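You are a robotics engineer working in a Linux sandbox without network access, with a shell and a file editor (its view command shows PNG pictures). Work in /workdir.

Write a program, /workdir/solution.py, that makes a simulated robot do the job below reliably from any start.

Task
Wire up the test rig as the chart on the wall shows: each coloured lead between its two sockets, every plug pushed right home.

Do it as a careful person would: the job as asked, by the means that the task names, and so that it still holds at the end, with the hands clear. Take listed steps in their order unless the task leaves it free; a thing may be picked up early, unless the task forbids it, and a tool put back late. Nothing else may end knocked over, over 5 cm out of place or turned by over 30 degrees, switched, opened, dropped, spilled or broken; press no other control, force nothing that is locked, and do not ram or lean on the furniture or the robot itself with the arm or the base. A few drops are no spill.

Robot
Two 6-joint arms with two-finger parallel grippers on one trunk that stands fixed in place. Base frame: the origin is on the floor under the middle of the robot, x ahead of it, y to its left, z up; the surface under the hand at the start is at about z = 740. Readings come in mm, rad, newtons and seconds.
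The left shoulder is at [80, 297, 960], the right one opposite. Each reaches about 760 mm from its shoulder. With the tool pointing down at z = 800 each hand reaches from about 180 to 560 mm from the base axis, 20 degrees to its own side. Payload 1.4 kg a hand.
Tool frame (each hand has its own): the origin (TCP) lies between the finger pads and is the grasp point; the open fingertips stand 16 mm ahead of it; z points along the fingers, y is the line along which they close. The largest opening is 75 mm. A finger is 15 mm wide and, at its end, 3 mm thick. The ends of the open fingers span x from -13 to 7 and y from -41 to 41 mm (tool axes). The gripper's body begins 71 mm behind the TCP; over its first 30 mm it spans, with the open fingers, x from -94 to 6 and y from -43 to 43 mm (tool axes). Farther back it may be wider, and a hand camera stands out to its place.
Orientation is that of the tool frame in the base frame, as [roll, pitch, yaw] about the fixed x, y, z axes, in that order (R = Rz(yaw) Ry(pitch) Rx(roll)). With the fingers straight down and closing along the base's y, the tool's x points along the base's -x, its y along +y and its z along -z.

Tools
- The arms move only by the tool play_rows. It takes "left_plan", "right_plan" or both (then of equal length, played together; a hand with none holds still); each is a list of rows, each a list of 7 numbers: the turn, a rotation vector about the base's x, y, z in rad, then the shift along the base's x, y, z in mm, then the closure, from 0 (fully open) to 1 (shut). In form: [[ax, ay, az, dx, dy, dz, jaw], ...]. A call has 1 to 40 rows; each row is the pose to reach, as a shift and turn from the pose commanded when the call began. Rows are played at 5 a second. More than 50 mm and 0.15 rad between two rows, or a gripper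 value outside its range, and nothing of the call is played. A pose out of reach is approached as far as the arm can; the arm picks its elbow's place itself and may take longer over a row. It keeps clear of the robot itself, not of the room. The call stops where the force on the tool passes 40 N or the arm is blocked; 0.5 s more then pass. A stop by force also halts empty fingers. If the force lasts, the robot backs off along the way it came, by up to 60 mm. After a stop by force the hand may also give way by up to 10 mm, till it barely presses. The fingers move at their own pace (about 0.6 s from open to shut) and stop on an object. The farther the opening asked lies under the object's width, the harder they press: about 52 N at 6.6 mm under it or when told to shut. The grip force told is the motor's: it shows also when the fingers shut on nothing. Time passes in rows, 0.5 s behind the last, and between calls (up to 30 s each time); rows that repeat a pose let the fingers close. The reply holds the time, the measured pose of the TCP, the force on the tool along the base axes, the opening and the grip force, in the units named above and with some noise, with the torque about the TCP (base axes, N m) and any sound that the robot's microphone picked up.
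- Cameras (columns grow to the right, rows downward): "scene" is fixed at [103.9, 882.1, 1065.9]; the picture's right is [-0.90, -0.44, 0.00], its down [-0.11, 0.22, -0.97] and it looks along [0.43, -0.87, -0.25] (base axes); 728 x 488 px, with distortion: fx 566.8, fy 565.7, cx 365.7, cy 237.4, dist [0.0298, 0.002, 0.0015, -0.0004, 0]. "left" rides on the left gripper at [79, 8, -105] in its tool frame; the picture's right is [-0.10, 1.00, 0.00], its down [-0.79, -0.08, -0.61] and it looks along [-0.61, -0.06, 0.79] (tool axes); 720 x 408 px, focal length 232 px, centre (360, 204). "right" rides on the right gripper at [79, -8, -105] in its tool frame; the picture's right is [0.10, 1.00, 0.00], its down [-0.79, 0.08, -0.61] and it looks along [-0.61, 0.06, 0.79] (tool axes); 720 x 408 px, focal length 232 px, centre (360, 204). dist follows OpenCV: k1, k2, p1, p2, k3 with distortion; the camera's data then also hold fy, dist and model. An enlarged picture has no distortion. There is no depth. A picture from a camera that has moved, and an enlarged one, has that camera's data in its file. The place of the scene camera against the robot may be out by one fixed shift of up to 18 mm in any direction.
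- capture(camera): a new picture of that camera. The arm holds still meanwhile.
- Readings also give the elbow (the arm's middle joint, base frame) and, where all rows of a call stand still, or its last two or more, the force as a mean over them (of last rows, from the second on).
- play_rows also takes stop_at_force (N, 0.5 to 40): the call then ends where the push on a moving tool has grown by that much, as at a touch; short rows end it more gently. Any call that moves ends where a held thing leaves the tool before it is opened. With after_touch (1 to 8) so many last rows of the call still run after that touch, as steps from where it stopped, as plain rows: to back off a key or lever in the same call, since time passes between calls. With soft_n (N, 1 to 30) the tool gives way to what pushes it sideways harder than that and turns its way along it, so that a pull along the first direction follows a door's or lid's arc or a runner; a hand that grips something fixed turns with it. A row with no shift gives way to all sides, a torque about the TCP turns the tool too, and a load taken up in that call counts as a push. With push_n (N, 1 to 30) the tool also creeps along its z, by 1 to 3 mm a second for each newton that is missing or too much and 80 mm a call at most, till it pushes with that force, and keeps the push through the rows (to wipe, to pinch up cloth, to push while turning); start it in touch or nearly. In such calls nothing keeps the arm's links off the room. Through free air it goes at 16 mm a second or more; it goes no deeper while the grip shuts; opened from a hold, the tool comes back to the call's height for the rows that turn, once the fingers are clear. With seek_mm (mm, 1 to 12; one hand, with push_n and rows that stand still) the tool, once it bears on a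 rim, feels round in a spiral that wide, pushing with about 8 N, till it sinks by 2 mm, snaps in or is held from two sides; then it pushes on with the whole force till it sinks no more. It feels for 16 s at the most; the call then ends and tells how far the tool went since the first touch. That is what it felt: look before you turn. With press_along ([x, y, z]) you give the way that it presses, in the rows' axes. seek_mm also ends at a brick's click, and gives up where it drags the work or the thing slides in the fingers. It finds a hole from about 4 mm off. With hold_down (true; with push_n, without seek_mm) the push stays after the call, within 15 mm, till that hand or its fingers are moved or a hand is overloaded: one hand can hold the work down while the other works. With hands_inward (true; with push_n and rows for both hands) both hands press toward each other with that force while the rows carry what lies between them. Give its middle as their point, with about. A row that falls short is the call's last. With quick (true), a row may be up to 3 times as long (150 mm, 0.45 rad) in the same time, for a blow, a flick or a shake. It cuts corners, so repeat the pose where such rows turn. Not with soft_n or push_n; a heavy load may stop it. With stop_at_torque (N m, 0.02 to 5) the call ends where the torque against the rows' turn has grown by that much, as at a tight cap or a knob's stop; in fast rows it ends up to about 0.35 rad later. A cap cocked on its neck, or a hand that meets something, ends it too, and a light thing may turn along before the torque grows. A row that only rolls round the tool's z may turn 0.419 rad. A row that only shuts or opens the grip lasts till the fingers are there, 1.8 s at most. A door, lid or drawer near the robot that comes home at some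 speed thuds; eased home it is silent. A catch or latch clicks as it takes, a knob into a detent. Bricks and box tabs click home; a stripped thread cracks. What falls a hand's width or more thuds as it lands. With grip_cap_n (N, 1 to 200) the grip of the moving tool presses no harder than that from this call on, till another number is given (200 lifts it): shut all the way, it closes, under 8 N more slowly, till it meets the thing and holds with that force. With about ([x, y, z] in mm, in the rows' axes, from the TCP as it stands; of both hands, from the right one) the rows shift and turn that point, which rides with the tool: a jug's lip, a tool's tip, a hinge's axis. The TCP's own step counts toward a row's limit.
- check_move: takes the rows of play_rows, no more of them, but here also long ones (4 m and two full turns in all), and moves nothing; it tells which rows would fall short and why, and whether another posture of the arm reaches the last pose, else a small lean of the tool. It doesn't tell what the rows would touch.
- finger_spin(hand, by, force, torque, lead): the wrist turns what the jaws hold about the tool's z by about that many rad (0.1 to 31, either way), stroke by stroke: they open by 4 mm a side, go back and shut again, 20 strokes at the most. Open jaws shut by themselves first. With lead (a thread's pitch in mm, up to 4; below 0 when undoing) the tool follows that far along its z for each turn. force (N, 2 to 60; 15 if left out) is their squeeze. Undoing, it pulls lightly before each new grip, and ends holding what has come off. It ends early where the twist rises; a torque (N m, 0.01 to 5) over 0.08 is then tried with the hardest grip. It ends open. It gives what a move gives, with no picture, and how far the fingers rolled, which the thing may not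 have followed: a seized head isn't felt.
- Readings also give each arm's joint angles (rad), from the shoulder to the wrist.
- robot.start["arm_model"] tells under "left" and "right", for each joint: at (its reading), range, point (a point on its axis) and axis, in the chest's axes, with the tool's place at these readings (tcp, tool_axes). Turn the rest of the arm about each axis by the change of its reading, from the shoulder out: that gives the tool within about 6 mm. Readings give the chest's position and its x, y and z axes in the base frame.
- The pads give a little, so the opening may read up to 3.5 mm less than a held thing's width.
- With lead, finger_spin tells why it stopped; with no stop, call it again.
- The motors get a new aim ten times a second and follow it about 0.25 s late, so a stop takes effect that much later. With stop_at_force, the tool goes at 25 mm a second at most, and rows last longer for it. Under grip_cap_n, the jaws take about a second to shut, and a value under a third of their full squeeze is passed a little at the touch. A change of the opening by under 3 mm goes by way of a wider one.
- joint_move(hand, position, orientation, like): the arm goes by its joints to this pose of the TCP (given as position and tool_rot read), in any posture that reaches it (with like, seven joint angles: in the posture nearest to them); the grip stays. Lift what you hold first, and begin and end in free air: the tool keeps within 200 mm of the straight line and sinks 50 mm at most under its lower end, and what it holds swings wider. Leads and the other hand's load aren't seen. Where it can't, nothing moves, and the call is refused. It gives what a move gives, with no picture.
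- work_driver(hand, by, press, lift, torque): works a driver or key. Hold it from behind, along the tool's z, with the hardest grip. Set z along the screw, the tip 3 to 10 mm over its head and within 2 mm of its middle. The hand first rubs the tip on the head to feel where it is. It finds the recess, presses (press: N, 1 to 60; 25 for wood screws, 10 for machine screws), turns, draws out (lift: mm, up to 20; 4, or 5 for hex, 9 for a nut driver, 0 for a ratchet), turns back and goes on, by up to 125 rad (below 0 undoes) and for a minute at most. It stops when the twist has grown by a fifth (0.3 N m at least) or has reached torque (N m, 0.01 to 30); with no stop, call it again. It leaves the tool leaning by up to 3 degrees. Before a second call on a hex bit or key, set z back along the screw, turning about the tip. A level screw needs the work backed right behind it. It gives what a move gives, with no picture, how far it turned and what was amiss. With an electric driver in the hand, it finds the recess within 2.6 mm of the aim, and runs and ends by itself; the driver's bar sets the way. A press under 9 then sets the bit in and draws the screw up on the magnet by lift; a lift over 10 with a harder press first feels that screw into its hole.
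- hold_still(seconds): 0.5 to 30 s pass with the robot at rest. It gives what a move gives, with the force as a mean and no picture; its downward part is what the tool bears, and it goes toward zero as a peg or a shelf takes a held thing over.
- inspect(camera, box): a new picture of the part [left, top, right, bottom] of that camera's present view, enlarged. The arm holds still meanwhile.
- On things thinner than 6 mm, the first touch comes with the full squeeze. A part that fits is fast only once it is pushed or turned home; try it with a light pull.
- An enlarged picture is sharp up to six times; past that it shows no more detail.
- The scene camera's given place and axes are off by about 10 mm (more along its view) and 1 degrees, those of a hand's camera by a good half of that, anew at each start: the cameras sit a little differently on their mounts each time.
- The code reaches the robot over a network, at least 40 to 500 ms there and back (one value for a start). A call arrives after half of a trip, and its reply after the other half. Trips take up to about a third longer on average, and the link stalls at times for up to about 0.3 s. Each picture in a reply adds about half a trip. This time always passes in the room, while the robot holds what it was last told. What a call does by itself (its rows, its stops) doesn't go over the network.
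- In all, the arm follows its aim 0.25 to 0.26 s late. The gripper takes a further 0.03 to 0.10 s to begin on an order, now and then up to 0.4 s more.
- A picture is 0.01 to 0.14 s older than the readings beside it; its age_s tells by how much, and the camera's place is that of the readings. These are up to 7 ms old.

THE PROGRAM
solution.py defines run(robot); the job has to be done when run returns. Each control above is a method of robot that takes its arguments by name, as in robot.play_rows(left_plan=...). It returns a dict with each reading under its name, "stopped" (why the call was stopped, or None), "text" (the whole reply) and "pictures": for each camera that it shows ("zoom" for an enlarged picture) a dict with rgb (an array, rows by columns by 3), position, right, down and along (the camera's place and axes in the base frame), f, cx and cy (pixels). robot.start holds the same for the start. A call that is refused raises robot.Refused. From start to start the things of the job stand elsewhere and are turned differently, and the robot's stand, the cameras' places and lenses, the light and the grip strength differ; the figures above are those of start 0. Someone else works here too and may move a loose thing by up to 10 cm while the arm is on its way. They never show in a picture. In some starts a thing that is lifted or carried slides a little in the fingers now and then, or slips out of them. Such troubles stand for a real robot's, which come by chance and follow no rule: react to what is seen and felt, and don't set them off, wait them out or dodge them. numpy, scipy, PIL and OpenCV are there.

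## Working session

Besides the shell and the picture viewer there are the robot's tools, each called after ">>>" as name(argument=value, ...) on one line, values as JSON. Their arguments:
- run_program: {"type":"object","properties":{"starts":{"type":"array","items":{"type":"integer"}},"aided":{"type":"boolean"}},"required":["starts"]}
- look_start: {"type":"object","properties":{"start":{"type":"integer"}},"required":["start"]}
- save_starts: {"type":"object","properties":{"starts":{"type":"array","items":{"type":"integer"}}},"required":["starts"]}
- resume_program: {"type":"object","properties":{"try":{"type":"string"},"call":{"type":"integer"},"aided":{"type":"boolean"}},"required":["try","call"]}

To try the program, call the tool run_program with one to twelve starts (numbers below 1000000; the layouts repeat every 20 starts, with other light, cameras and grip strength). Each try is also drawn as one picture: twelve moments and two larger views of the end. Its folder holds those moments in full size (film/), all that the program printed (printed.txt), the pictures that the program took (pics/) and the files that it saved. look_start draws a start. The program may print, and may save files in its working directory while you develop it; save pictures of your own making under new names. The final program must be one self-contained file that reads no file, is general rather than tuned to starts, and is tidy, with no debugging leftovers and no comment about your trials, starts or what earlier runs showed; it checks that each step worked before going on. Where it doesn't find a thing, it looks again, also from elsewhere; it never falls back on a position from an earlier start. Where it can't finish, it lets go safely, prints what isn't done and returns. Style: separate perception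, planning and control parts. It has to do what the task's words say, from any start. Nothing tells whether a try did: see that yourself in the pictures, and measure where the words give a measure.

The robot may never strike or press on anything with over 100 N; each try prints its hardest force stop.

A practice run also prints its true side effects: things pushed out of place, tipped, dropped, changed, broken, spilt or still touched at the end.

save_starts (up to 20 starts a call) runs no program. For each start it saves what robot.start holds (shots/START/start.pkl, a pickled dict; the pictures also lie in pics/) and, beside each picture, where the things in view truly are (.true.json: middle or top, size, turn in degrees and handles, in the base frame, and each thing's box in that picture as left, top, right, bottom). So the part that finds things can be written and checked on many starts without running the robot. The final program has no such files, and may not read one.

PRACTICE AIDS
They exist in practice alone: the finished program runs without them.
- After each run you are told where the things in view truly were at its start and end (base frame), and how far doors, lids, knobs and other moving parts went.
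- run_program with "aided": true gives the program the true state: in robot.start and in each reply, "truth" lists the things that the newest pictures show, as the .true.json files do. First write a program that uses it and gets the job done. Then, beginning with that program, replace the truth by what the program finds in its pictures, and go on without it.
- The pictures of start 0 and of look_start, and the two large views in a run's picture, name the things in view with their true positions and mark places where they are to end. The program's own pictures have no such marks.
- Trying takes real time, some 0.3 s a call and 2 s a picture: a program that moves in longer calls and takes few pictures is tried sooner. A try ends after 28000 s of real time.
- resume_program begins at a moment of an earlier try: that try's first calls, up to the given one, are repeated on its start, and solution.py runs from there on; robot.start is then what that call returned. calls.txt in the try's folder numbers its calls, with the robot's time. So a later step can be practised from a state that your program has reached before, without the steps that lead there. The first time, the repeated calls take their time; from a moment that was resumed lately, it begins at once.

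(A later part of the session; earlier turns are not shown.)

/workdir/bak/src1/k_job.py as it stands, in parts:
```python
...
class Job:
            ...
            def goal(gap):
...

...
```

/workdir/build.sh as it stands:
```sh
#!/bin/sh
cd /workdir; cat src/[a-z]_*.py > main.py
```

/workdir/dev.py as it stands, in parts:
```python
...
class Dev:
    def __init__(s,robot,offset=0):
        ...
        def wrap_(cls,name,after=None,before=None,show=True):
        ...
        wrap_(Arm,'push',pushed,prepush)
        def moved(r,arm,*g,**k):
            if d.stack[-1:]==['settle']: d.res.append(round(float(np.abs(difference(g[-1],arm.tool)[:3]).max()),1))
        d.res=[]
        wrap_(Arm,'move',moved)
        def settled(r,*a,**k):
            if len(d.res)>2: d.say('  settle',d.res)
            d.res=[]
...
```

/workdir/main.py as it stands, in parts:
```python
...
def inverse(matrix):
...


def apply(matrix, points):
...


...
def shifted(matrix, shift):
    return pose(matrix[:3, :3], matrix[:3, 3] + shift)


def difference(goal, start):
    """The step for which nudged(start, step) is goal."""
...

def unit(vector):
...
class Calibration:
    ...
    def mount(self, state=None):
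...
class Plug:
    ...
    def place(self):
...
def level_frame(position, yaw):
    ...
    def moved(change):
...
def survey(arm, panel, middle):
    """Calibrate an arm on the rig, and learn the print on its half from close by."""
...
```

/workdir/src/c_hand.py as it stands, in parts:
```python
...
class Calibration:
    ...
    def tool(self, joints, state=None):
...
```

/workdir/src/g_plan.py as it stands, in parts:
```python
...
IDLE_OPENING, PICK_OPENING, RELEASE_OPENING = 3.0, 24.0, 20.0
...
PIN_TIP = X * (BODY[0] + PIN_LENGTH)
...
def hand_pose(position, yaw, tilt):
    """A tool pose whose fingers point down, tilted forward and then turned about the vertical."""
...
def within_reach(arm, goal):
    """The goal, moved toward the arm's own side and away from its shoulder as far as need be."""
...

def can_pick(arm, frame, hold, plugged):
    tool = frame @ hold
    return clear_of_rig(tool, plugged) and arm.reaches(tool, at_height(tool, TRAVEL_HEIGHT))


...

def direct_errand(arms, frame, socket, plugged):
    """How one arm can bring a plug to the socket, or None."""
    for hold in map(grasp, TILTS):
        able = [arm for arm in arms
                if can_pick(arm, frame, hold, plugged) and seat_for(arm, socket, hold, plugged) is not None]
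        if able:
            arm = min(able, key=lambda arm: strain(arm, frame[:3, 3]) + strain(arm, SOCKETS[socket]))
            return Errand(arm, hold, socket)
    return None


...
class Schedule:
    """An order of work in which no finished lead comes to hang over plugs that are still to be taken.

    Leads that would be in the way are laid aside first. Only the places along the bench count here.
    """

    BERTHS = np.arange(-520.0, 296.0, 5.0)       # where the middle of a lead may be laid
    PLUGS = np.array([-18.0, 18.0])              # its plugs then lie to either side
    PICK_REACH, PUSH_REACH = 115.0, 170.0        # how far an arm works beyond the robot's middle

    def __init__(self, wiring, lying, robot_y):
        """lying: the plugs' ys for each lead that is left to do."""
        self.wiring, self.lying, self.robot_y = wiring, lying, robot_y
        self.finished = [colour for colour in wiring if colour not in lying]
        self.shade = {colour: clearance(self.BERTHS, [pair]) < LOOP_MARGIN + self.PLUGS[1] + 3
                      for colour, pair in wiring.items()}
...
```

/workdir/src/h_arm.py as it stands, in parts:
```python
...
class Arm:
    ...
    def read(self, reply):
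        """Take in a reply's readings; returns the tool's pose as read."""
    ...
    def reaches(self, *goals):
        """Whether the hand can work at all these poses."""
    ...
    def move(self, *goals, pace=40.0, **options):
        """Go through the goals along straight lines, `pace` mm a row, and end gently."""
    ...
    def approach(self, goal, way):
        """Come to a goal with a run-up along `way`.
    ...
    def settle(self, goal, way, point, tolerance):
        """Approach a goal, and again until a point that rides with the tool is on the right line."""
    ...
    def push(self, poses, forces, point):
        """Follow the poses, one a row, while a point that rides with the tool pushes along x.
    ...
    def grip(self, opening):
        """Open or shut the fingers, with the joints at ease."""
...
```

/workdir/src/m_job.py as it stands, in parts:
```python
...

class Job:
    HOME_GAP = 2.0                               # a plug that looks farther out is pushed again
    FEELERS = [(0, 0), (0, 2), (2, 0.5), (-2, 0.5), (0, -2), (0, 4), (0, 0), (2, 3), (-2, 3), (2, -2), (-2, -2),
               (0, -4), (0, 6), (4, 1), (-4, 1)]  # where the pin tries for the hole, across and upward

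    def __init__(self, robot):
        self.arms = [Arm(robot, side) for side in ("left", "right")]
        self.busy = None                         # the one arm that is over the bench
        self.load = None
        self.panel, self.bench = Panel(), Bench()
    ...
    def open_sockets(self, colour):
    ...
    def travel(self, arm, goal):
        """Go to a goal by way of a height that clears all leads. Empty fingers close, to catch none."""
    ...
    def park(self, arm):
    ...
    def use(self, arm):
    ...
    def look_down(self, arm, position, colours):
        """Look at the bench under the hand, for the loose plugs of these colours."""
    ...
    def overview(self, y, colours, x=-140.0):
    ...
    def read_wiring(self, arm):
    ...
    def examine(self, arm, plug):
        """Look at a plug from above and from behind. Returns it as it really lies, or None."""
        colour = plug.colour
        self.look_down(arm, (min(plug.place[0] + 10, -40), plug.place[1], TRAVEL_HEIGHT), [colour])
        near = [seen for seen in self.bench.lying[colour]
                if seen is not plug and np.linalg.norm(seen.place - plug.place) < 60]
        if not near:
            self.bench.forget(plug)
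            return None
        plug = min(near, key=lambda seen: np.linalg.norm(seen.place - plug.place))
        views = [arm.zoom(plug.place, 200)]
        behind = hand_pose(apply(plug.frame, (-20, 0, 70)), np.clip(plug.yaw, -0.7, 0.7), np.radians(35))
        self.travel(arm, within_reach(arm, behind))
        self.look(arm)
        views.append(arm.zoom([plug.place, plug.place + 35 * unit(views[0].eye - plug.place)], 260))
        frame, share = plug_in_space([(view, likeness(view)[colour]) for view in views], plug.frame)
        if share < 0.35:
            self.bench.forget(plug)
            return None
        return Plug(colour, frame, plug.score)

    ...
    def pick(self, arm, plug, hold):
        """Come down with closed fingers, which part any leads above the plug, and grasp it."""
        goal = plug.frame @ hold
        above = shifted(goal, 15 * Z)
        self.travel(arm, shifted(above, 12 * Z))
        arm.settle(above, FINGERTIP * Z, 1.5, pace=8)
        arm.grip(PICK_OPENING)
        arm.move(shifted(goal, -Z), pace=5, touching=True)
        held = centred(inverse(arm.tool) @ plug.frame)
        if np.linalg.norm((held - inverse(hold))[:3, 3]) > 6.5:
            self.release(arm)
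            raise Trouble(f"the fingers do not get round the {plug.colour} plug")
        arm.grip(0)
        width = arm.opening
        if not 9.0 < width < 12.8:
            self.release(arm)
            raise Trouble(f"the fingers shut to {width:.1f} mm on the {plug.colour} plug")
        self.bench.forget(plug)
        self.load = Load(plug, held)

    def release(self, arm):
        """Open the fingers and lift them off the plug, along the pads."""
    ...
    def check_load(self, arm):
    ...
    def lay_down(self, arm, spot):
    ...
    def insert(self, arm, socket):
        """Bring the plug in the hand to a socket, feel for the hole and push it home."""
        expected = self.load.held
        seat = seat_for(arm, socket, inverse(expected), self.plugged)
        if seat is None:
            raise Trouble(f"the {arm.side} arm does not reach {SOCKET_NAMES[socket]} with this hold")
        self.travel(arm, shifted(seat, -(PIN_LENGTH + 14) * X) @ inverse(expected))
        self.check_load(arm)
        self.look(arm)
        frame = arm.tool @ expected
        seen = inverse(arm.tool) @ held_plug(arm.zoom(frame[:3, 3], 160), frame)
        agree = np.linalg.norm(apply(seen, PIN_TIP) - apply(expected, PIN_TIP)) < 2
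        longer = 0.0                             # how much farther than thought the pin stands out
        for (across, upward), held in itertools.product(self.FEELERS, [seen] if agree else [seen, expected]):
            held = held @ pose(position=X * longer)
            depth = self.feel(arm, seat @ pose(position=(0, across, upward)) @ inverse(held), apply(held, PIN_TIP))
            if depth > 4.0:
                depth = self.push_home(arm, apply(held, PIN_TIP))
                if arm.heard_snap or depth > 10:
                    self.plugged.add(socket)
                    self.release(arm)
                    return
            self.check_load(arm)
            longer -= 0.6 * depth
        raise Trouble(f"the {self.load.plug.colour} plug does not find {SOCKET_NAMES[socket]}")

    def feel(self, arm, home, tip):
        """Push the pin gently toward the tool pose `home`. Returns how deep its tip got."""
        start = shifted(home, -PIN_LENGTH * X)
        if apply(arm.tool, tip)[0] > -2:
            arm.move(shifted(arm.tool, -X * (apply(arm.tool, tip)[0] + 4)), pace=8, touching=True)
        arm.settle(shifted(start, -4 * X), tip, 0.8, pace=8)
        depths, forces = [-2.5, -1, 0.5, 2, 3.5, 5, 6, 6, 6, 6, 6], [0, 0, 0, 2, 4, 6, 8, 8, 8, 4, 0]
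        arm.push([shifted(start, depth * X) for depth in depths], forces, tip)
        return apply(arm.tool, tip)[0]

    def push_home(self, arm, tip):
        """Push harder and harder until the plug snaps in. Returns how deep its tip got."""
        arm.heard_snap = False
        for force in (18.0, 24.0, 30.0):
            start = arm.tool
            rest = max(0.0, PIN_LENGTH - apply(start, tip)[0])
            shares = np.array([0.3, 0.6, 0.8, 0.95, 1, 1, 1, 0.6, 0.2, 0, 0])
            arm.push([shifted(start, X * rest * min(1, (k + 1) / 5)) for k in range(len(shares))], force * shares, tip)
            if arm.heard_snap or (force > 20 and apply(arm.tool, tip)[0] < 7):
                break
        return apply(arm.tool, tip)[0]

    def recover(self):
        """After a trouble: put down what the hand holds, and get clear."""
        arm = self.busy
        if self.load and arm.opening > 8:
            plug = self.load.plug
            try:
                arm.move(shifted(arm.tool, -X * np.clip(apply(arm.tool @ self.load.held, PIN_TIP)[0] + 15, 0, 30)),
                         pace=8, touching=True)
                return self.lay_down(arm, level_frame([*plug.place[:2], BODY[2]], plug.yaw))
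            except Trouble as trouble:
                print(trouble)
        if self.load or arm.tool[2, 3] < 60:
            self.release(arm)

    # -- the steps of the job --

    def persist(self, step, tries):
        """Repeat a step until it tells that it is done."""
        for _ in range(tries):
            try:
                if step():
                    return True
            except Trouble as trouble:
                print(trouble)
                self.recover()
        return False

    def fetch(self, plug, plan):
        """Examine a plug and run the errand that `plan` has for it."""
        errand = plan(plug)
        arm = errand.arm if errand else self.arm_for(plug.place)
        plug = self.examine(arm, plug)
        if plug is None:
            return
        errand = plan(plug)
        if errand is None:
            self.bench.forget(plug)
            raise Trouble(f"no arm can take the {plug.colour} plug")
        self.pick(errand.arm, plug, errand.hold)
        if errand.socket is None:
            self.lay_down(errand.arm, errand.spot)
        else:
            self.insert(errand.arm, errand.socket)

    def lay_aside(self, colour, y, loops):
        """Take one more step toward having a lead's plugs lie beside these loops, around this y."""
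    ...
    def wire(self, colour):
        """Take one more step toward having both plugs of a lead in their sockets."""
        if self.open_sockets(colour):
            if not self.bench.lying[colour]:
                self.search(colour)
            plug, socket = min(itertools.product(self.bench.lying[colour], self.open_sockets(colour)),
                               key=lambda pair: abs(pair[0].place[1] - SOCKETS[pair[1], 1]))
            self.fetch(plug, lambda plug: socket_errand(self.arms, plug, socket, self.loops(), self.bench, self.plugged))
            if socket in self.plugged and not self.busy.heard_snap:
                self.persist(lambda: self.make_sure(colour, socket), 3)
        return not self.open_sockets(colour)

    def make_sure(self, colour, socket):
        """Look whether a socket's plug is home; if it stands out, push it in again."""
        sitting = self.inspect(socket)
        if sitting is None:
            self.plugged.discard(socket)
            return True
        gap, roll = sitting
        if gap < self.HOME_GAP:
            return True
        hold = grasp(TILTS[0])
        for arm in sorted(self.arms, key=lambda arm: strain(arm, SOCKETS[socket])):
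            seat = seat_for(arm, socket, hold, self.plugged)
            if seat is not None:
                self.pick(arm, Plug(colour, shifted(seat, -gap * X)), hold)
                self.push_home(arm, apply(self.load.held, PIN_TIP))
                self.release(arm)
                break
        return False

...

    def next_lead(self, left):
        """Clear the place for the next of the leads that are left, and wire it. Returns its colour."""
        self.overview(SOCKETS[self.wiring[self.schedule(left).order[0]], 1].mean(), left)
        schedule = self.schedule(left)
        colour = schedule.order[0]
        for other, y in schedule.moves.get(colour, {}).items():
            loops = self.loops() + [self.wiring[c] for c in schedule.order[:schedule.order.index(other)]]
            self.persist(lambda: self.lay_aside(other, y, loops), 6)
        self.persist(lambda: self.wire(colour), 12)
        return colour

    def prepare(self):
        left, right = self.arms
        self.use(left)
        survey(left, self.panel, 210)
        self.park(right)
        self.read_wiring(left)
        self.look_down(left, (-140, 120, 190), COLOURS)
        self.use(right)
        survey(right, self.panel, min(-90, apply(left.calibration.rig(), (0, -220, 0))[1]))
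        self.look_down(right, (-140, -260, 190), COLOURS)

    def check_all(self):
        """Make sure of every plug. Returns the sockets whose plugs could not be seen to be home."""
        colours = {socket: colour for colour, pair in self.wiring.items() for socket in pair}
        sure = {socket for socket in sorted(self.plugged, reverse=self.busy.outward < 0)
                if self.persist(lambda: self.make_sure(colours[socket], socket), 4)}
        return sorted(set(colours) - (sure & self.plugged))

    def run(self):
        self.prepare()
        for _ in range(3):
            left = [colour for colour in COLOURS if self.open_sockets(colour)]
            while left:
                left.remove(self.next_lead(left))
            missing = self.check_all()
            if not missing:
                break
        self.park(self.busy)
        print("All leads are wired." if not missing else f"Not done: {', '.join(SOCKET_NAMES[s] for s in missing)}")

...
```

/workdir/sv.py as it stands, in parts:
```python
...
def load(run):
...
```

```bash
cd /workdir; printf '\n\n' >> src/g_plan.py; python3 - <<'E'
def sub(f,a,b):
    s=open(f).read();assert s.count(a)==1,(f,a,s.count(a));open(f,'w').write(s.replace(a,b))
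m='src/m_job.py'
sub(m,'''        behind = hand_pose(apply(plug.frame, (-20, 0, 70)), np.clip(plug.yaw, -0.7, 0.7), np.radians(35))
        self.travel(arm, within_reach(arm, behind))
''','''        self.travel(arm, side_view(arm, plug))
''')
sub(m,'"""Look at a plug from above and from behind.','"""Look at a plug from above and from the side.')
sub(m,'''        self.travel(arm, shifted(above, 12 * Z))
        arm.settle(above, FINGERTIP * Z, 1.5, pace=8)
        arm.grip(PICK_OPENING)
        arm.move(shifted(goal, -Z), pace=5, touching=True)
''','''        self.travel(arm, shifted(above, 15 * Z))
        arm.settle(above, -Z, FINGERTIP * Z, 1.5)
        arm.grip(PICK_OPENING)
        arm.move(shifted(goal, 0.3 * Z), pace=5, touching=True)
''')
sub(m,'''        self.travel(arm, shifted(seat, -(PIN_LENGTH + 14) * X) @ inverse(expected))
        self.check_load(arm)
''','''        self.travel(arm, shifted(seat, -(PIN_LENGTH + 20) * X) @ inverse(expected))
        self.check_load(arm)
        arm.approach(shifted(seat, -(PIN_LENGTH + 10) * X) @ inverse(expected), X)
''')
sub(m,'''                if arm.heard_snap or depth > 10:
''','''                if arm.heard_snap or depth > 7.5:
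''')
s=open(m).read()
i=s.index('    def feel(self');j=s.index('    def recover(self')
s=s[:i]+'''    def feel(self, arm, home, tip):
        """Push the pin gently toward the tool pose `home`. Returns how deep its tip got."""
        self.back_off(arm, tip, 3.0)
        arm.settle(shifted(home, -(PIN_LENGTH + 4) * X), X, tip, 0.8)
        way = 6.0 - apply(arm.tool, tip)[0]
        shares, forces = [0.15, 0.3, 0.45, 0.6, 0.75, 0.9, 1, 1, 1, 1, 1], [0, 0, 0, 2, 4, 6, 8, 8, 8, 4, 0]
        arm.push([shifted(arm.tool, share * way * X) for share in shares], forces, tip)
        return apply(arm.tool, tip)[0]

    def back_off(self, arm, tip, gap):
        """Draw the pin straight back until its tip is that far before the sockets."""
        way = apply(arm.tool, tip)[0] + gap
        if way > 1:
            arm.move(shifted(arm.tool, -min(way, 30) * X), pace=8, touching=True)

    def push_home(self, arm, tip, forces=(18.0, 24.0)):
        """Push harder and harder until the plug snaps in. Returns how deep its tip got."""
        arm.heard_snap = False
        shares = np.array([0.3, 0.6, 0.8, 0.95, 1, 1, 1, 0.6, 0.2, 0, 0])
        for force in forces:
            rest = max(0.0, PIN_LENGTH - apply(arm.tool, tip)[0])
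            arm.push([shifted(arm.tool, X * rest * min(1, k / 5)) for k in range(1, 12)], force * shares, tip)
            if arm.heard_snap:
                break
        return apply(arm.tool, tip)[0]

'''+s[j:]
i=s.index('    def recover(self');j=s.index('    def fetch(self')
s=s[:i]+'''    def recover(self):
        """After a trouble: put down what the hand holds, and get clear."""
        arm = self.busy

        def put_back():
            plug = self.load.plug
            self.back_off(arm, apply(self.load.held, PIN_TIP), 15.0)
            self.lay_down(arm, level_frame([*plug.place[:2], BODY[2]], plug.yaw))

        for _ in range(2):
            if self.load and arm.opening > 8:
                attempt(put_back)
        if self.load or arm.tool[2, 3] < 60:
            attempt(lambda: self.release(arm))

    # -- the steps of the job --

    def persist(self, step, tries):
        """Repeat a step until it tells that it is done."""
        for _ in range(tries):
            try:
                if step():
                    return True
            except Trouble as trouble:
                print(trouble)
                self.recover()
        return False

'''+s[j:]
open(m,'w').write(s)
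sub(m,'''class Job:
''','''def attempt(step):
    try:
        step()
    except Trouble as trouble:
        print(trouble)


class Job:
''')
sub(m,'''            plug, socket = min(itertools.product(self.bench.lying[colour], self.open_sockets(colour)),
                               key=lambda pair: abs(pair[0].place[1] - SOCKETS[pair[1], 1]))
''','''            plug, socket = first_end(self.bench.lying[colour], self.open_sockets(colour))
''')
sub(m,"self.push_home(arm, apply(self.load.held, PIN_TIP))","self.push_home(arm, apply(self.load.held, PIN_TIP), (18.0, 24.0, 28.0))")
sub(m,"HOME_GAP = 2.0  ","HOME_GAP = 2.3  ")
s=open(m).read()
i=s.index('    def next_lead(self')
s=s[:i]+'''    def next_lead(self, left):
        """Clear the place for the next of the leads that are left, and wire it. Returns its colour."""
        attempt(lambda: self.overview(SOCKETS[self.wiring[self.schedule(left).order[0]], 1].mean(), left))
        schedule = self.schedule(left)
        colour = schedule.order[0]
        for other, y in schedule.moves.get(colour, {}).items():
            loops = self.loops() + [self.wiring[c] for c in schedule.order[:schedule.order.index(other)]]
            self.persist(lambda: self.lay_aside(other, y, loops), 6)
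        self.persist(lambda: self.wire(colour), 12)
        return colour

    def prepare(self):
        """Calibrate both arms, read the chart and see where the leads lie."""
        left, right = self.arms
        self.use(left)
        survey(left, self.panel, 210)
        self.park(right)
        self.read_wiring(left)
        self.look_down(left, (-140, 120, 190), COLOURS)
        self.use(right)
        survey(right, self.panel, min(-90, apply(left.calibration.rig(), (0, -220, 0))[1]))
        self.look_down(right, (-140, -260, 190), COLOURS)
        return True

    def check_all(self):
        """Make sure of every plug. Returns the sockets whose plugs could not be seen to be home."""
        colours = {socket: colour for colour, pair in self.wiring.items() for socket in pair}
        sure = {socket for socket in sorted(self.plugged, reverse=self.busy.outward < 0)
                if self.persist(lambda: self.make_sure(colours[socket], socket), 4)}
        return sorted(set(colours) - (sure & self.plugged))

    def wire_all(self):
        """Returns the sockets that are left without their plug pushed home."""
        for _ in range(3):
            left = [colour for colour in COLOURS if self.open_sockets(colour)]
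            while left:
                left.remove(self.next_lead(left))
            missing = self.check_all()
            if not missing:
                break
        return missing

    def run(self):
        if not self.persist(self.prepare, 3):
            print("Not done: no lead is wired, as the rig or its chart could not be made out.")
        elif missing := self.wire_all():
            print("Not done: no plug is home in", ", ".join(SOCKET_NAMES[socket] for socket in missing))
        else:
            print("All leads are wired.")
        self.persist(lambda: self.park(self.busy) or True, 2)


def run(robot):
    Job(robot).run()
'''
open(m,'w').write(s)
g='src/g_plan.py'
sub(g,'''def can_pick(arm''','''def side_view(arm, plug):
    """A tool pose from which the camera sees a plug's flank, and the rig behind it."""
    x, y, _ = plug.place
    side = np.sign(plug.yaw) if abs(np.sin(plug.yaw)) > 0.15 else arm.outward
    poses = [hand_pose((min(x - 10, -60), y + aside, 90), 0, np.radians(25))
             for aside in side * np.array([90 * abs(np.cos(plug.yaw)), -120])]
    return next((goal for goal in poses if arm.reaches(goal)), None) if any(map(arm.reaches, poses)) else within_reach(arm, poses[0])


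def can_pick(arm''')
sub(g,'''def direct_errand(arms''','''def first_end(plugs, sockets):
    """Which plug to bring to which socket: it should draw its cable out, not cross it or pull it taut."""
    middle = np.mean([plug.place[1] for plug in plugs])

    def cost(pair):
        way = SOCKETS[pair[1], 1] - pair[0].place[1]
        away = way * (np.sign(pair[0].place[1] - middle) or np.sign(way))
        return max(80 - away, away - 180, 0) + 0.1 * abs(way)

    return min(itertools.product(plugs, sockets), key=cost)


def direct_errand(arms''')
sub(g,"PLUGS = np.array([-18.0, 18.0]) ","PLUGS = np.array([-21.0, 21.0]) ")
E
grep -n "side_view" -A8 src/g_plan.py
```

```text
54:def side_view(arm, plug):
55-    """A tool pose from which the camera sees a plug's flank, and the rig behind it."""
56-    x, y, _ = plug.place
57-    side = np.sign(plug.yaw) if abs(np.sin(plug.yaw)) > 0.15 else arm.outward
58-    poses = [hand_pose((min(x - 10, -60), y + aside, 90), 0, np.radians(25))
59-             for aside in side * np.array([90 * abs(np.cos(plug.yaw)), -120])]
60-    return next((goal for goal in poses if arm.reaches(goal)), None) if any(map(arm.reaches, poses)) else within_reach(arm, poses[0])
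61-
62-
```

```bash
cd /workdir; python3 - <<'E'
g='src/g_plan.py'
s=open(g).read()
i=s.index('def side_view');j=s.index('def can_pick')
s=s[:i]+'''def side_view(arm, plug):
    """A tool pose from which the camera sees a plug's flank, and the rig behind it."""
    x, y, _ = plug.place

    def worth(goal):
        sight = unit((plug.place - (goal @ arm.calibration.mount())[:3, 3]) * [1, 1, 0])
        return abs(sight @ plug.frame[:3, 1]) - 0.002 * abs(goal[1, 3] - y)

    return max((within_reach(arm, hand_pose((min(x - 10, -60), y + aside, 90), 0, np.radians(25)))
                for aside in (-90, -50, 0, 50, 90)), key=worth)


'''+s[j:]
open(g,'w').write(s)
d=open('dev.py').read()
d=d.replace('''        def moved(r,arm,*g,**k):
            if d.stack[-1:]==['settle']: d.res.append(round(float(np.abs(difference(g[-1],arm.tool)[:3]).max()),1))
        d.res=[]
        wrap_(Arm,'move',moved)''','''        def moved(r,arm,goal,way):
            if d.stack[-1:]==['settle']: d.res.append(round(float(np.linalg.norm(np.cross(difference(goal,arm.tool)[:3],way))),1))
        d.res=[]
        wrap_(Arm,'approach',moved)''').replace("if len(d.res)>2: d.say","if len(d.res)>1: d.say")
open('dev.py','w').write(d)
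E
./build.sh; python3 -c "import dev"; awk 'length>120' main.py | wc -l
```

```text
1
```

>>> run_program(starts=[63,69,45,47])

```text
start 63: the program ran to its end; ended at 939 s after 524 calls; force stops 0; side effects: none; picture: runs/014_start63/film.png
truly, at the start (base frame, mm): green test lead middle [387.0, 285.0, 742.0]; green test plug middle [493.0, 320.0, 746.0], turned -82.0 degrees; green test plug middle [499.0, 278.0, 746.0], turned -82.0 degrees; red test lead middle [393.0, 220.0, 742.0]; red test plug middle [503.0, 238.0, 746.0], turned -92.0 degrees; red test plug middle [502.0, 196.0, 746.0], turned -92.0 degrees; white test lead middle [373.0, 106.0, 742.0]; white test plug middle [477.0, 147.0, 746.0], turned -80.0 degrees; white test plug middle [485.0, 105.0, 746.0], turned -80.0 degrees; black test lead middle [332.0, 48.0, 742.0]; black test plug middle [442.0, 69.0, 746.0], turned -90.0 degrees; black test plug middle [442.0, 27.0, 746.0], turned -90.0 degrees; orange test lead middle [330.0, -22.0, 742.0]; orange test plug middle [442.0, -31.0, 746.0], turned -105.0 degrees; orange test plug middle [430.0, -71.0, 746.0], turned -105.0 degrees; yellow test lead middle [345.0, -134.0, 742.0]
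truly, at the end (base frame, mm): green test lead middle [440.0, 40.0, 763.0]; green test plug middle [536.0, 138.0, 782.0], turned -90.0 degrees; green test plug middle [536.0, -58.0, 782.0], turned -90.0 degrees; red test lead middle [434.0, 282.0, 763.0]; red test plug middle [536.0, 360.0, 782.0], turned -90.0 degrees; red test plug middle [536.0, 202.0, 782.0], turned -91.0 degrees; white test lead middle [437.0, -198.0, 763.0]; white test plug middle [536.0, -246.0, 782.0], turned -90.0 degrees; white test plug middle [536.0, -152.0, 782.0], turned -90.0 degrees; black test lead middle [436.0, 280.0, 765.0]; black test plug middle [536.0, 234.0, 782.0], turned -90.0 degrees; black test plug middle [536.0, 328.0, 782.0], turned -90.0 degrees; orange test lead middle [440.0, -23.0, 762.0]; orange test plug middle [536.0, 74.0, 782.0], turned -90.0 degrees; orange test plug middle [536.0, -120.0, 782.0], turned -90.0 degrees; yellow test lead middle [442.0, 40.0, 765.0]
All leads are wired.

start 69: the program ran to its end; ended at 963 s after 496 calls; force stops 0; side effects: none; picture: runs/014_start69/film.png
truly, at the start (base frame, mm): green test lead middle [293.0, 388.0, 742.0]; green test plug middle [405.0, 385.0, 746.0], turned -102.0 degrees; green test plug middle [396.0, 344.0, 746.0], turned -102.0 degrees; red test lead middle [280.0, 259.0, 742.0]; red test plug middle [384.0, 301.0, 746.0], turned -78.0 degrees; red test plug middle [392.0, 260.0, 746.0], turned -78.0 degrees; white test lead middle [294.0, 173.0, 742.0]; white test plug middle [398.0, 215.0, 746.0], turned -79.0 degrees; white test plug middle [406.0, 174.0, 746.0], turned -79.0 degrees; black test lead middle [340.0, 113.0, 742.0]; black test plug middle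 [451.0, 117.0, 746.0], turned -99.0 degrees; black test plug middle [445.0, 75.0, 746.0], turned -99.0 degrees; orange test lead middle [264.0, -13.0, 742.0]; orange test plug middle [359.0, 38.0, 746.0], turned -79.0 degrees; orange test plug middle [378.0, 2.0, 746.0], turned -75.0 degrees; yellow test lead middle [252.0, -61.0, 744.0]
truly, at the end (base frame, mm): green test lead middle [390.0, 90.0, 763.0]; green test plug middle [486.0, 188.0, 782.0], turned -90.0 degrees; green test plug middle [486.0, -8.0, 782.0], turned -90.0 degrees; red test lead middle [384.0, 332.0, 763.0]; red test plug middle [486.0, 410.0, 782.0], turned -90.0 degrees; red test plug middle [486.0, 252.0, 782.0], turned -91.0 degrees; white test lead middle [387.0, -149.0, 763.0]; white test plug middle [486.0, -196.0, 782.0], turned -90.0 degrees; white test plug middle [486.0, -102.0, 782.0], turned -90.0 degrees; black test lead middle [386.0, 331.0, 765.0]; black test plug middle [486.0, 284.0, 782.0], turned -90.0 degrees; black test plug middle [486.0, 378.0, 782.0], turned -90.0 degrees; orange test lead middle [390.0, 27.0, 762.0]; orange test plug middle [486.0, 124.0, 782.0], turned -90.0 degrees; orange test plug middle [486.0, -70.0, 782.0], turned -90.0 degrees; yellow test lead middle [392.0, 90.0, 765.0]
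All leads are wired.

start 45: the program ran to its end; ended at 886 s after 492 calls; force stops 0; side effects: none; picture: runs/014_start45/film.png
truly, at the start (base frame, mm): green test lead middle [353.0, 343.0, 742.0]; green test plug middle [457.0, 302.0, 746.0], turned -123.0 degrees; green test plug middle [435.0, 266.0, 746.0], turned -123.0 degrees; red test lead middle [389.0, 242.0, 742.0]; red test plug middle [502.0, 245.0, 746.0], turned -106.0 degrees; red test plug middle [491.0, 204.0, 746.0], turned -106.0 degrees; white test lead middle [395.0, 144.0, 742.0]; white test plug middle [506.0, 140.0, 746.0], turned -103.0 degrees; white test plug middle [497.0, 99.0, 746.0], turned -103.0 degrees; black test lead middle [383.0, 7.0, 742.0]; black test plug middle [492.0, 32.0, 746.0], turned -88.0 degrees; black test plug middle [493.0, -10.0, 746.0], turned -88.0 degrees; orange test lead middle [317.0, -77.0, 742.0]; orange test plug middle [425.0, -48.0, 746.0], turned -86.0 degrees; orange test plug middle [428.0, -90.0, 746.0], turned -86.0 degrees; yellow test lead middle [374.0, -185.0, 742.0]
truly, at the end (base frame, mm): green test lead middle [456.0, -11.0, 765.0]; green test plug middle [536.0, -108.0, 782.0], turned -91.0 degrees; green test plug middle [536.0, 88.0, 782.0], turned -90.0 degrees; red test lead middle [435.0, 226.0, 763.0]; red test plug middle [536.0, 310.0, 782.0], turned -90.0 degrees; red test plug middle [536.0, 152.0, 782.0], turned -91.0 degrees; white test lead middle [437.0, -241.0, 769.0]; white test plug middle [536.0, -202.0, 782.0], turned -89.0 degrees; white test plug middle [536.0, -296.0, 782.0], turned 113.0 degrees; black test lead middle [437.0, 224.0, 765.0]; black test plug middle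 [536.0, 184.0, 782.0], turned -90.0 degrees; black test plug middle [536.0, 278.0, 782.0], turned -90.0 degrees; orange test lead middle [440.0, -73.0, 762.0]; orange test plug middle [536.0, 24.0, 782.0], turned -90.0 degrees; orange test plug middle [536.0, -170.0, 782.0], turned -90.0 degrees; yellow test lead middle [441.0, -11.0, 768.0]
All leads are wired.

start 47: the program ran to its end; ended at 3174 s after 1640 calls; force stops 1, the hardest at 40 N; side effects: none; picture: runs/014_start47/film.png
truly, at the start (base frame, mm): green test lead middle [344.0, 315.0, 744.0]; green test plug middle [432.0, 383.0, 746.0], turned -63.0 degrees; green test plug middle [451.0, 346.0, 746.0], turned -63.0 degrees; red test lead middle [361.0, 261.0, 742.0]; red test plug middle [470.0, 284.0, 746.0], turned -86.0 degrees; red test plug middle [472.0, 242.0, 746.0], turned -89.0 degrees; white test lead middle [370.0, 176.0, 742.0]; white test plug middle [485.0, 195.0, 746.0], turned -87.0 degrees; white test plug middle [474.0, 158.0, 746.0], turned -88.0 degrees; black test lead middle [327.0, 110.0, 742.0]; black test plug middle [426.0, 118.0, 746.0], turned -106.0 degrees; black test plug middle [443.0, 74.0, 746.0], turned -103.0 degrees; orange test lead middle [369.0, -4.0, 742.0]; orange test plug middle [479.0, 15.0, 746.0], turned -91.0 degrees; orange test plug middle [478.0, -27.0, 746.0], turned -91.0 degrees; yellow test lead middle [375.0, -86.0, 742.0]
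truly, at the end (base frame, mm): green test lead middle [453.0, 89.0, 767.0]; green test plug middle [536.0, -8.0, 782.0], turned -90.0 degrees; green test plug middle [536.0, 188.0, 782.0], turned -90.0 degrees; red test lead middle [434.0, 331.0, 763.0]; red test plug middle [536.0, 410.0, 782.0], turned -90.0 degrees; red test plug middle [536.0, 252.0, 782.0], turned -91.0 degrees; white test lead middle [437.0, -150.0, 764.0]; white test plug middle [536.0, -196.0, 782.0], turned -90.0 degrees; white test plug middle [536.0, -102.0, 782.0], turned -90.0 degrees; black test lead middle [436.0, 330.0, 765.0]; black test plug middle [536.0, 284.0, 782.0], turned -90.0 degrees; black test plug middle [536.0, 378.0, 782.0], turned -90.0 degrees; orange test lead middle [473.0, 6.0, 764.0]; orange test plug middle [536.0, -70.0, 782.0], turned 9.0 degrees; orange test plug middle [535.0, 124.0, 782.0], turned -90.0 degrees; yellow test lead middle [411.0, 4.0, 754.0]
the fingers do not get round the green plug
the fingers do not get round the white plug
the orange plug does not find DRIVER RET
the fingers do not get round the orange plug
the fingers do not get round the orange plug
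the fingers do not get round the orange plug
the fingers shut to 22.4 mm on the orange plug
the fingers shut to 0.0 mm on the orange plug
the fingers shut to 15.2 mm on the orange plug
the orange plug does not find END STOP C
the fingers shut to 5.6 mm on the yellow plug
the fingers shut to 1.6 mm on the yellow plug
the fingers shut to 1.2 mm on the yellow plug
the fingers shut to 2.4 mm on the yellow plug
the fingers shut to 2.0 mm on the yellow plug
Not done: no plug is home in DRIVER M1
```

```bash
cd /workdir; for s in 63 69 45 47; do echo $s inserts $(grep -c INSERT runs/014_start$s/trace.txt) feels $(grep -c "push 8" runs/014_start$s/trace.txt) snaps $(grep -c SNAP runs/014_start$s/trace.txt) laid $(grep -c LAID runs/014_start$s/trace.txt) $(tail -1 runs/014_start$s/trace.txt); done; grep -v "settle" runs/014_start45/trace.txt | cut -c1-150 | sed -n 1,110p
```

```text
63 inserts 14 feels 15 snaps 14 laid 6 524 939s END real 1334
69 inserts 14 feels 14 snaps 14 laid 6 496 963s END real 1327
45 inserts 14 feels 15 snaps 14 laid 5 492 886s END real 1298
47 inserts 15 feels 58 snaps 13 laid 9 1640 3174s END real 4442
30 53s RIG [559.5  92.9 736.6   0.1] [516.6  91.3 739.2   1.1]
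33 64s PLAN 11.9 {'white': -5, 'green': 275}red black {'yellow': -435}orange blue white green yellow {'gre': [216, 180], 'red': [158, 116], 'whi': [50
44 86s PICK left white (-38 51 6.0) yaw -14 pitch 0 share 0.65 held [-0.1  0.6 -0.1] w 10.8
48 93s  LAID (-100 -26 6.0) yaw 0 pitch 0
62 117s PICK left green (-92 216 6.0) yaw -31 pitch -0 share 0.95 held [ 0.1 -0.1 -0.2] w 10.8
66 125s  LAID (-100 296 6.0) yaw 0 pitch 0
79 145s PICK left green (-115 180 6.0) yaw -32 pitch -0 share 0.97 held [-0.6  1.  -0.1] w 10.8
83 154s  LAID (-100 254 6.0) yaw 0 pitch 0
96 172s PICK left red (-48 158 6.0) yaw -15 pitch -0 share 0.95 held [0.8 0.1 0.3] w 10.8
100 178s  INSERT 0 roll -0 seen dz -0.0 pitch -0
102 184s  push 8 [-4.6 -0.7 -0.2] -> [ 7.6 -0.1 -0.9] w 10.8 
103 188s  push 18 [ 7.6 -0.1 -0.9] -> [13.5 -0.1 -0.8] w 10.8 SNAP
117 211s PICK left red (-56 119 6.0) yaw -27 pitch -0 share 0.97 held [-1.   0.  -0.5] w 10.8
121 217s  INSERT 4 roll -0 seen dz -1.2 pitch -2
123 223s  push 8 [-4.   0.3 -0.5] -> [ 6.8 -0.  -0.4] w 10.8 
124 226s  push 18 [ 6.8 -0.  -0.4] -> [13.1 -0.  -0.5] w 10.8 SNAP
128 232s PLAN 7.4 black {'yellow': -435}orange blue white green yellow {'gre': [292, 252], 'whi': [6, -30], 'bla': [-56, -100], 'ora': [-134, -176], '
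141 256s PICK left black (-58 -56 6.0) yaw -0 pitch -0 share 0.97 held [ 0.   0.5 -0.1] w 10.8
145 262s  INSERT 3 roll -0 seen dz -0.9 pitch -1
148 270s  push 8 [-4.5  0.2 -0.1] -> [ 8.4 -0.  -0.4] w 10.8 
149 274s  push 18 [ 8.4 -0.  -0.4] -> [14.3 -0.3 -0.5] w 10.8 SNAP
163 298s PICK left black (-52 -91 6.0) yaw -39 pitch -0 share 0.81 held [-2.7  1.3 -0.6] w 10.8
167 305s  INSERT 1 roll -1 seen dz -6.1 pitch -2
171 316s  push 8 [-4.8 -0.4  0.4] -> [ 2.5  0.  -4.6] w 10.8 
174 323s  push 8 [-3.6  0.4 -0. ] -> [6.3 0.1 1. ] w 10.8 
175 326s  push 18 [6.3 0.1 1. ] -> [12.2 -0.   0.9] w 10.8 SNAP
180 337s PLAN 7.4 {'yellow': -435}orange blue white green yellow {'gre': [290, 252], 'whi': [-24, 12], 'ora': [-136, -178], 'yel': [-278, -238], 'blu'
193 360s PICK right yellow (-64 -279 6.0) yaw 8 pitch -0 share 0.99 held [ 0.2  1.  -0. ] w 10.8
197 368s  LAID (-100 -456 6.0) yaw -25 pitch 0
210 389s PICK right yellow (-66 -242 6.0) yaw 33 pitch -0 share 1.00 held [0.3 0.2 0.2] w 10.8
214 398s  LAID (-80 -424 6.0) yaw -25 pitch 0
230 426s PICK right orange (-122 -178 6.0) yaw 4 pitch -0 share 1.00 held [-0.3  0.6  0.1] w 10.8
234 432s  INSERT 12 roll 0 seen dz -0.9 pitch 0
236 438s  push 8 [-4.8  0.1 -0.6] -> [9.4 0.1 0.1] w 10.8 
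237 441s  push 18 [9.4 0.1 0.1] -> [15.7  0.1 -0.3] w 10.8 SNAP
250 462s PICK right orange (-115 -139 6.0) yaw 54 pitch -0 share 1.00 held [-0.4  0.1 -0. ] w 10.8
254 468s  INSERT 8 roll -0 seen dz -0.7 pitch 0
257 477s  push 8 [-3.8  0.2 -0.4] -> [ 8.6 -0.1 -0.8] w 10.8 
258 480s  push 18 [ 8.6 -0.1 -0.8] -> [14.6 -0.6 -1. ] w 10.8 SNAP
262 486s PLAN 5.3 blue white green yellow {'gre': [254, 290], 'whi': [12, -22], 'yel': [-454, -422], 'blu': [-332, -370]}
273 504s PICK right blue (-98 -334 6.0) yaw 28 pitch -0 share 0.96 held [-0.6 -0.1  0.1] w 10.8
277 510s  INSERT 9 roll -0 seen dz -1.3 pitch -1
279 516s  push 8 [-3.1  0.7  0.3] -> [ 8.   0.  -0.9] w 10.8 
280 520s  push 18 [ 8.   0.  -0.9] -> [14.2 -0.2 -1.1] w 10.8 SNAP
294 544s PICK right blue (-76 -334 6.0) yaw -63 pitch 0 share 0.99 held [-0.6 -0.1 -0.1] w 10.8
298 551s  INSERT 14 roll 0 seen dz -0.9 pitch 1
300 557s  push 8 [-4.7  0.1 -0. ] -> [ 9.3  0.  -0. ] w 10.8 
301 561s  push 18 [ 9.3  0.  -0. ] -> [15.5 -0.3 -0.3] w 10.8 SNAP
305 566s PLAN 5.2 white green yellow {'gre': [290, 254], 'whi': [14, -24], 'yel': [-456, -418]}
317 587s PICK right white (-106 -26 6.0) yaw -3 pitch -0 share 0.89 held [-0.4  0.1 -0.2] w 10.8
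321 593s  INSERT 13 roll 0 seen dz -1.4 pitch -2
325 605s  push 8 [-5.9 -0.6  0.1] -> [ 7.5 -0.5  0.1] w 10.8 
326 608s  push 18 [ 7.5 -0.5  0.1] -> [13.5 -0.7 -0.5] w 10.8 SNAP
330 614s EXAMINE none white (-118 12 6.0) yaw 30 pitch 0 ['(-126 -84 6.0) yaw 68 pitch 0']
341 631s PICK right white (-130 -84 9.3) yaw 72 pitch -2 share 0.91 held [-1.2  0.8 -0.1] w 10.8
345 638s  INSERT 15 roll 0 seen dz -6.1 pitch -0
348 647s  push 8 [-4.1 -0.7  0. ] -> [ 6.8 -0.7 -0.5] w 10.8 
349 651s  push 18 [ 6.8 -0.7 -0.5] -> [14.5 -0.9 -1. ] w 10.8 SNAP
353 657s PLAN 3.3 green yellow {'gre': [294, 252], 'yel': [-458, -418]}
365 678s PICK left green (-100 250 6.0) yaw -2 pitch -0 share 0.95 held [2.  0.1 0.3] w 10.8
369 685s  INSERT 6 roll 0 seen dz -0.0 pitch -0
371 690s  push 8 [-3.7 -0.1  0.2] -> [ 7.1  0.4 -0.2] w 10.8 
372 694s  push 18 [ 7.1  0.4 -0.2] -> [13.1  0.4 -0.4] w 10.8 SNAP
386 718s PICK left green (-92 273 6.0) yaw 68 pitch 0 share 0.99 held [-0.3  0.1  0. ] w 10.8
390 726s  INSERT 11 roll -20 seen dz 0.4 pitch -2
395 740s  push 8 [-3.9 -0.6  0.5] -> [ 4.7 -0.4 -0.1] w 10.8 
396 743s  push 18 [ 4.7 -0.4 -0.1] -> [ 9.7 -0.6 -0. ] w 10.8 SNAP
400 749s PLAN 1.7 yellow {'yel': [-420, -458]}
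415 779s PICK right yellow (-80 -417 6.0) yaw -31 pitch -0 share 1.00 held [-1.   1.  -0.3] w 10.8
419 786s  INSERT 10 roll -0 seen dz -0.0 pitch 0
423 797s  push 8 [-6.   0.  -0.7] -> [ 8.5  0.  -0.7] w 10.8 
424 800s  push 18 [ 8.5  0.  -0.7] -> [14.  -0.3 -0.5] w 10.8 SNAP
428 807s EXAMINE none yellow (-98 -454 6.0) yaw -23 pitch 0 ['(-132 -362 6.0) yaw -68 pitch 0']
439 824s PICK right yellow (-134 -361 6.0) yaw -68 pitch 0 share 1.00 held [ 0.7 -0.3  0.2] w 10.8
443 832s  INSERT 7 roll -0 seen dz 0.6 pitch 2
445 837s  push 8 [-3.7  0.1 -0.8] -> [ 7.9  0.6 -1.1] w 10.8 
446 841s  push 18 [ 7.9  0.6 -1.1] -> [13.9  0.8 -1.2] w 10.8 SNAP
451 847s INSPECT 15 gap 0.5 roll 0 q 0.75
454 849s INSPECT 14 gap 0.2 roll 0 q 0.96
457 851s INSPECT 13 gap 0.8 roll 0 q 0.67
460 853s INSPECT 12 gap 1.0 roll 0 q 0.95
463 856s INSPECT 11 gap 1.2 roll -20 q 0.94
466 858s INSPECT 10 gap 0.8 roll 0 q 0.96
469 860s INSPECT 9 gap 1.5 roll 5 q 0.93
472 862s INSPECT 8 gap 0.5 roll 0 q 0.94
476 871s INSPECT 7 gap 1.2 roll 0 q 0.93
479 873s INSPECT 6 gap 1.5 roll 0 q 0.96
482 876s INSPECT 4 gap 1.2 roll -5 q 0.90
485 878s INSPECT 3 gap 1.2 roll 0 q 0.90
488 880s INSPECT 1 gap 0.8 roll 0 q 0.68
491 882s INSPECT 0 gap -1.0 roll 0 q 0.87
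492 886s END real 1298
```

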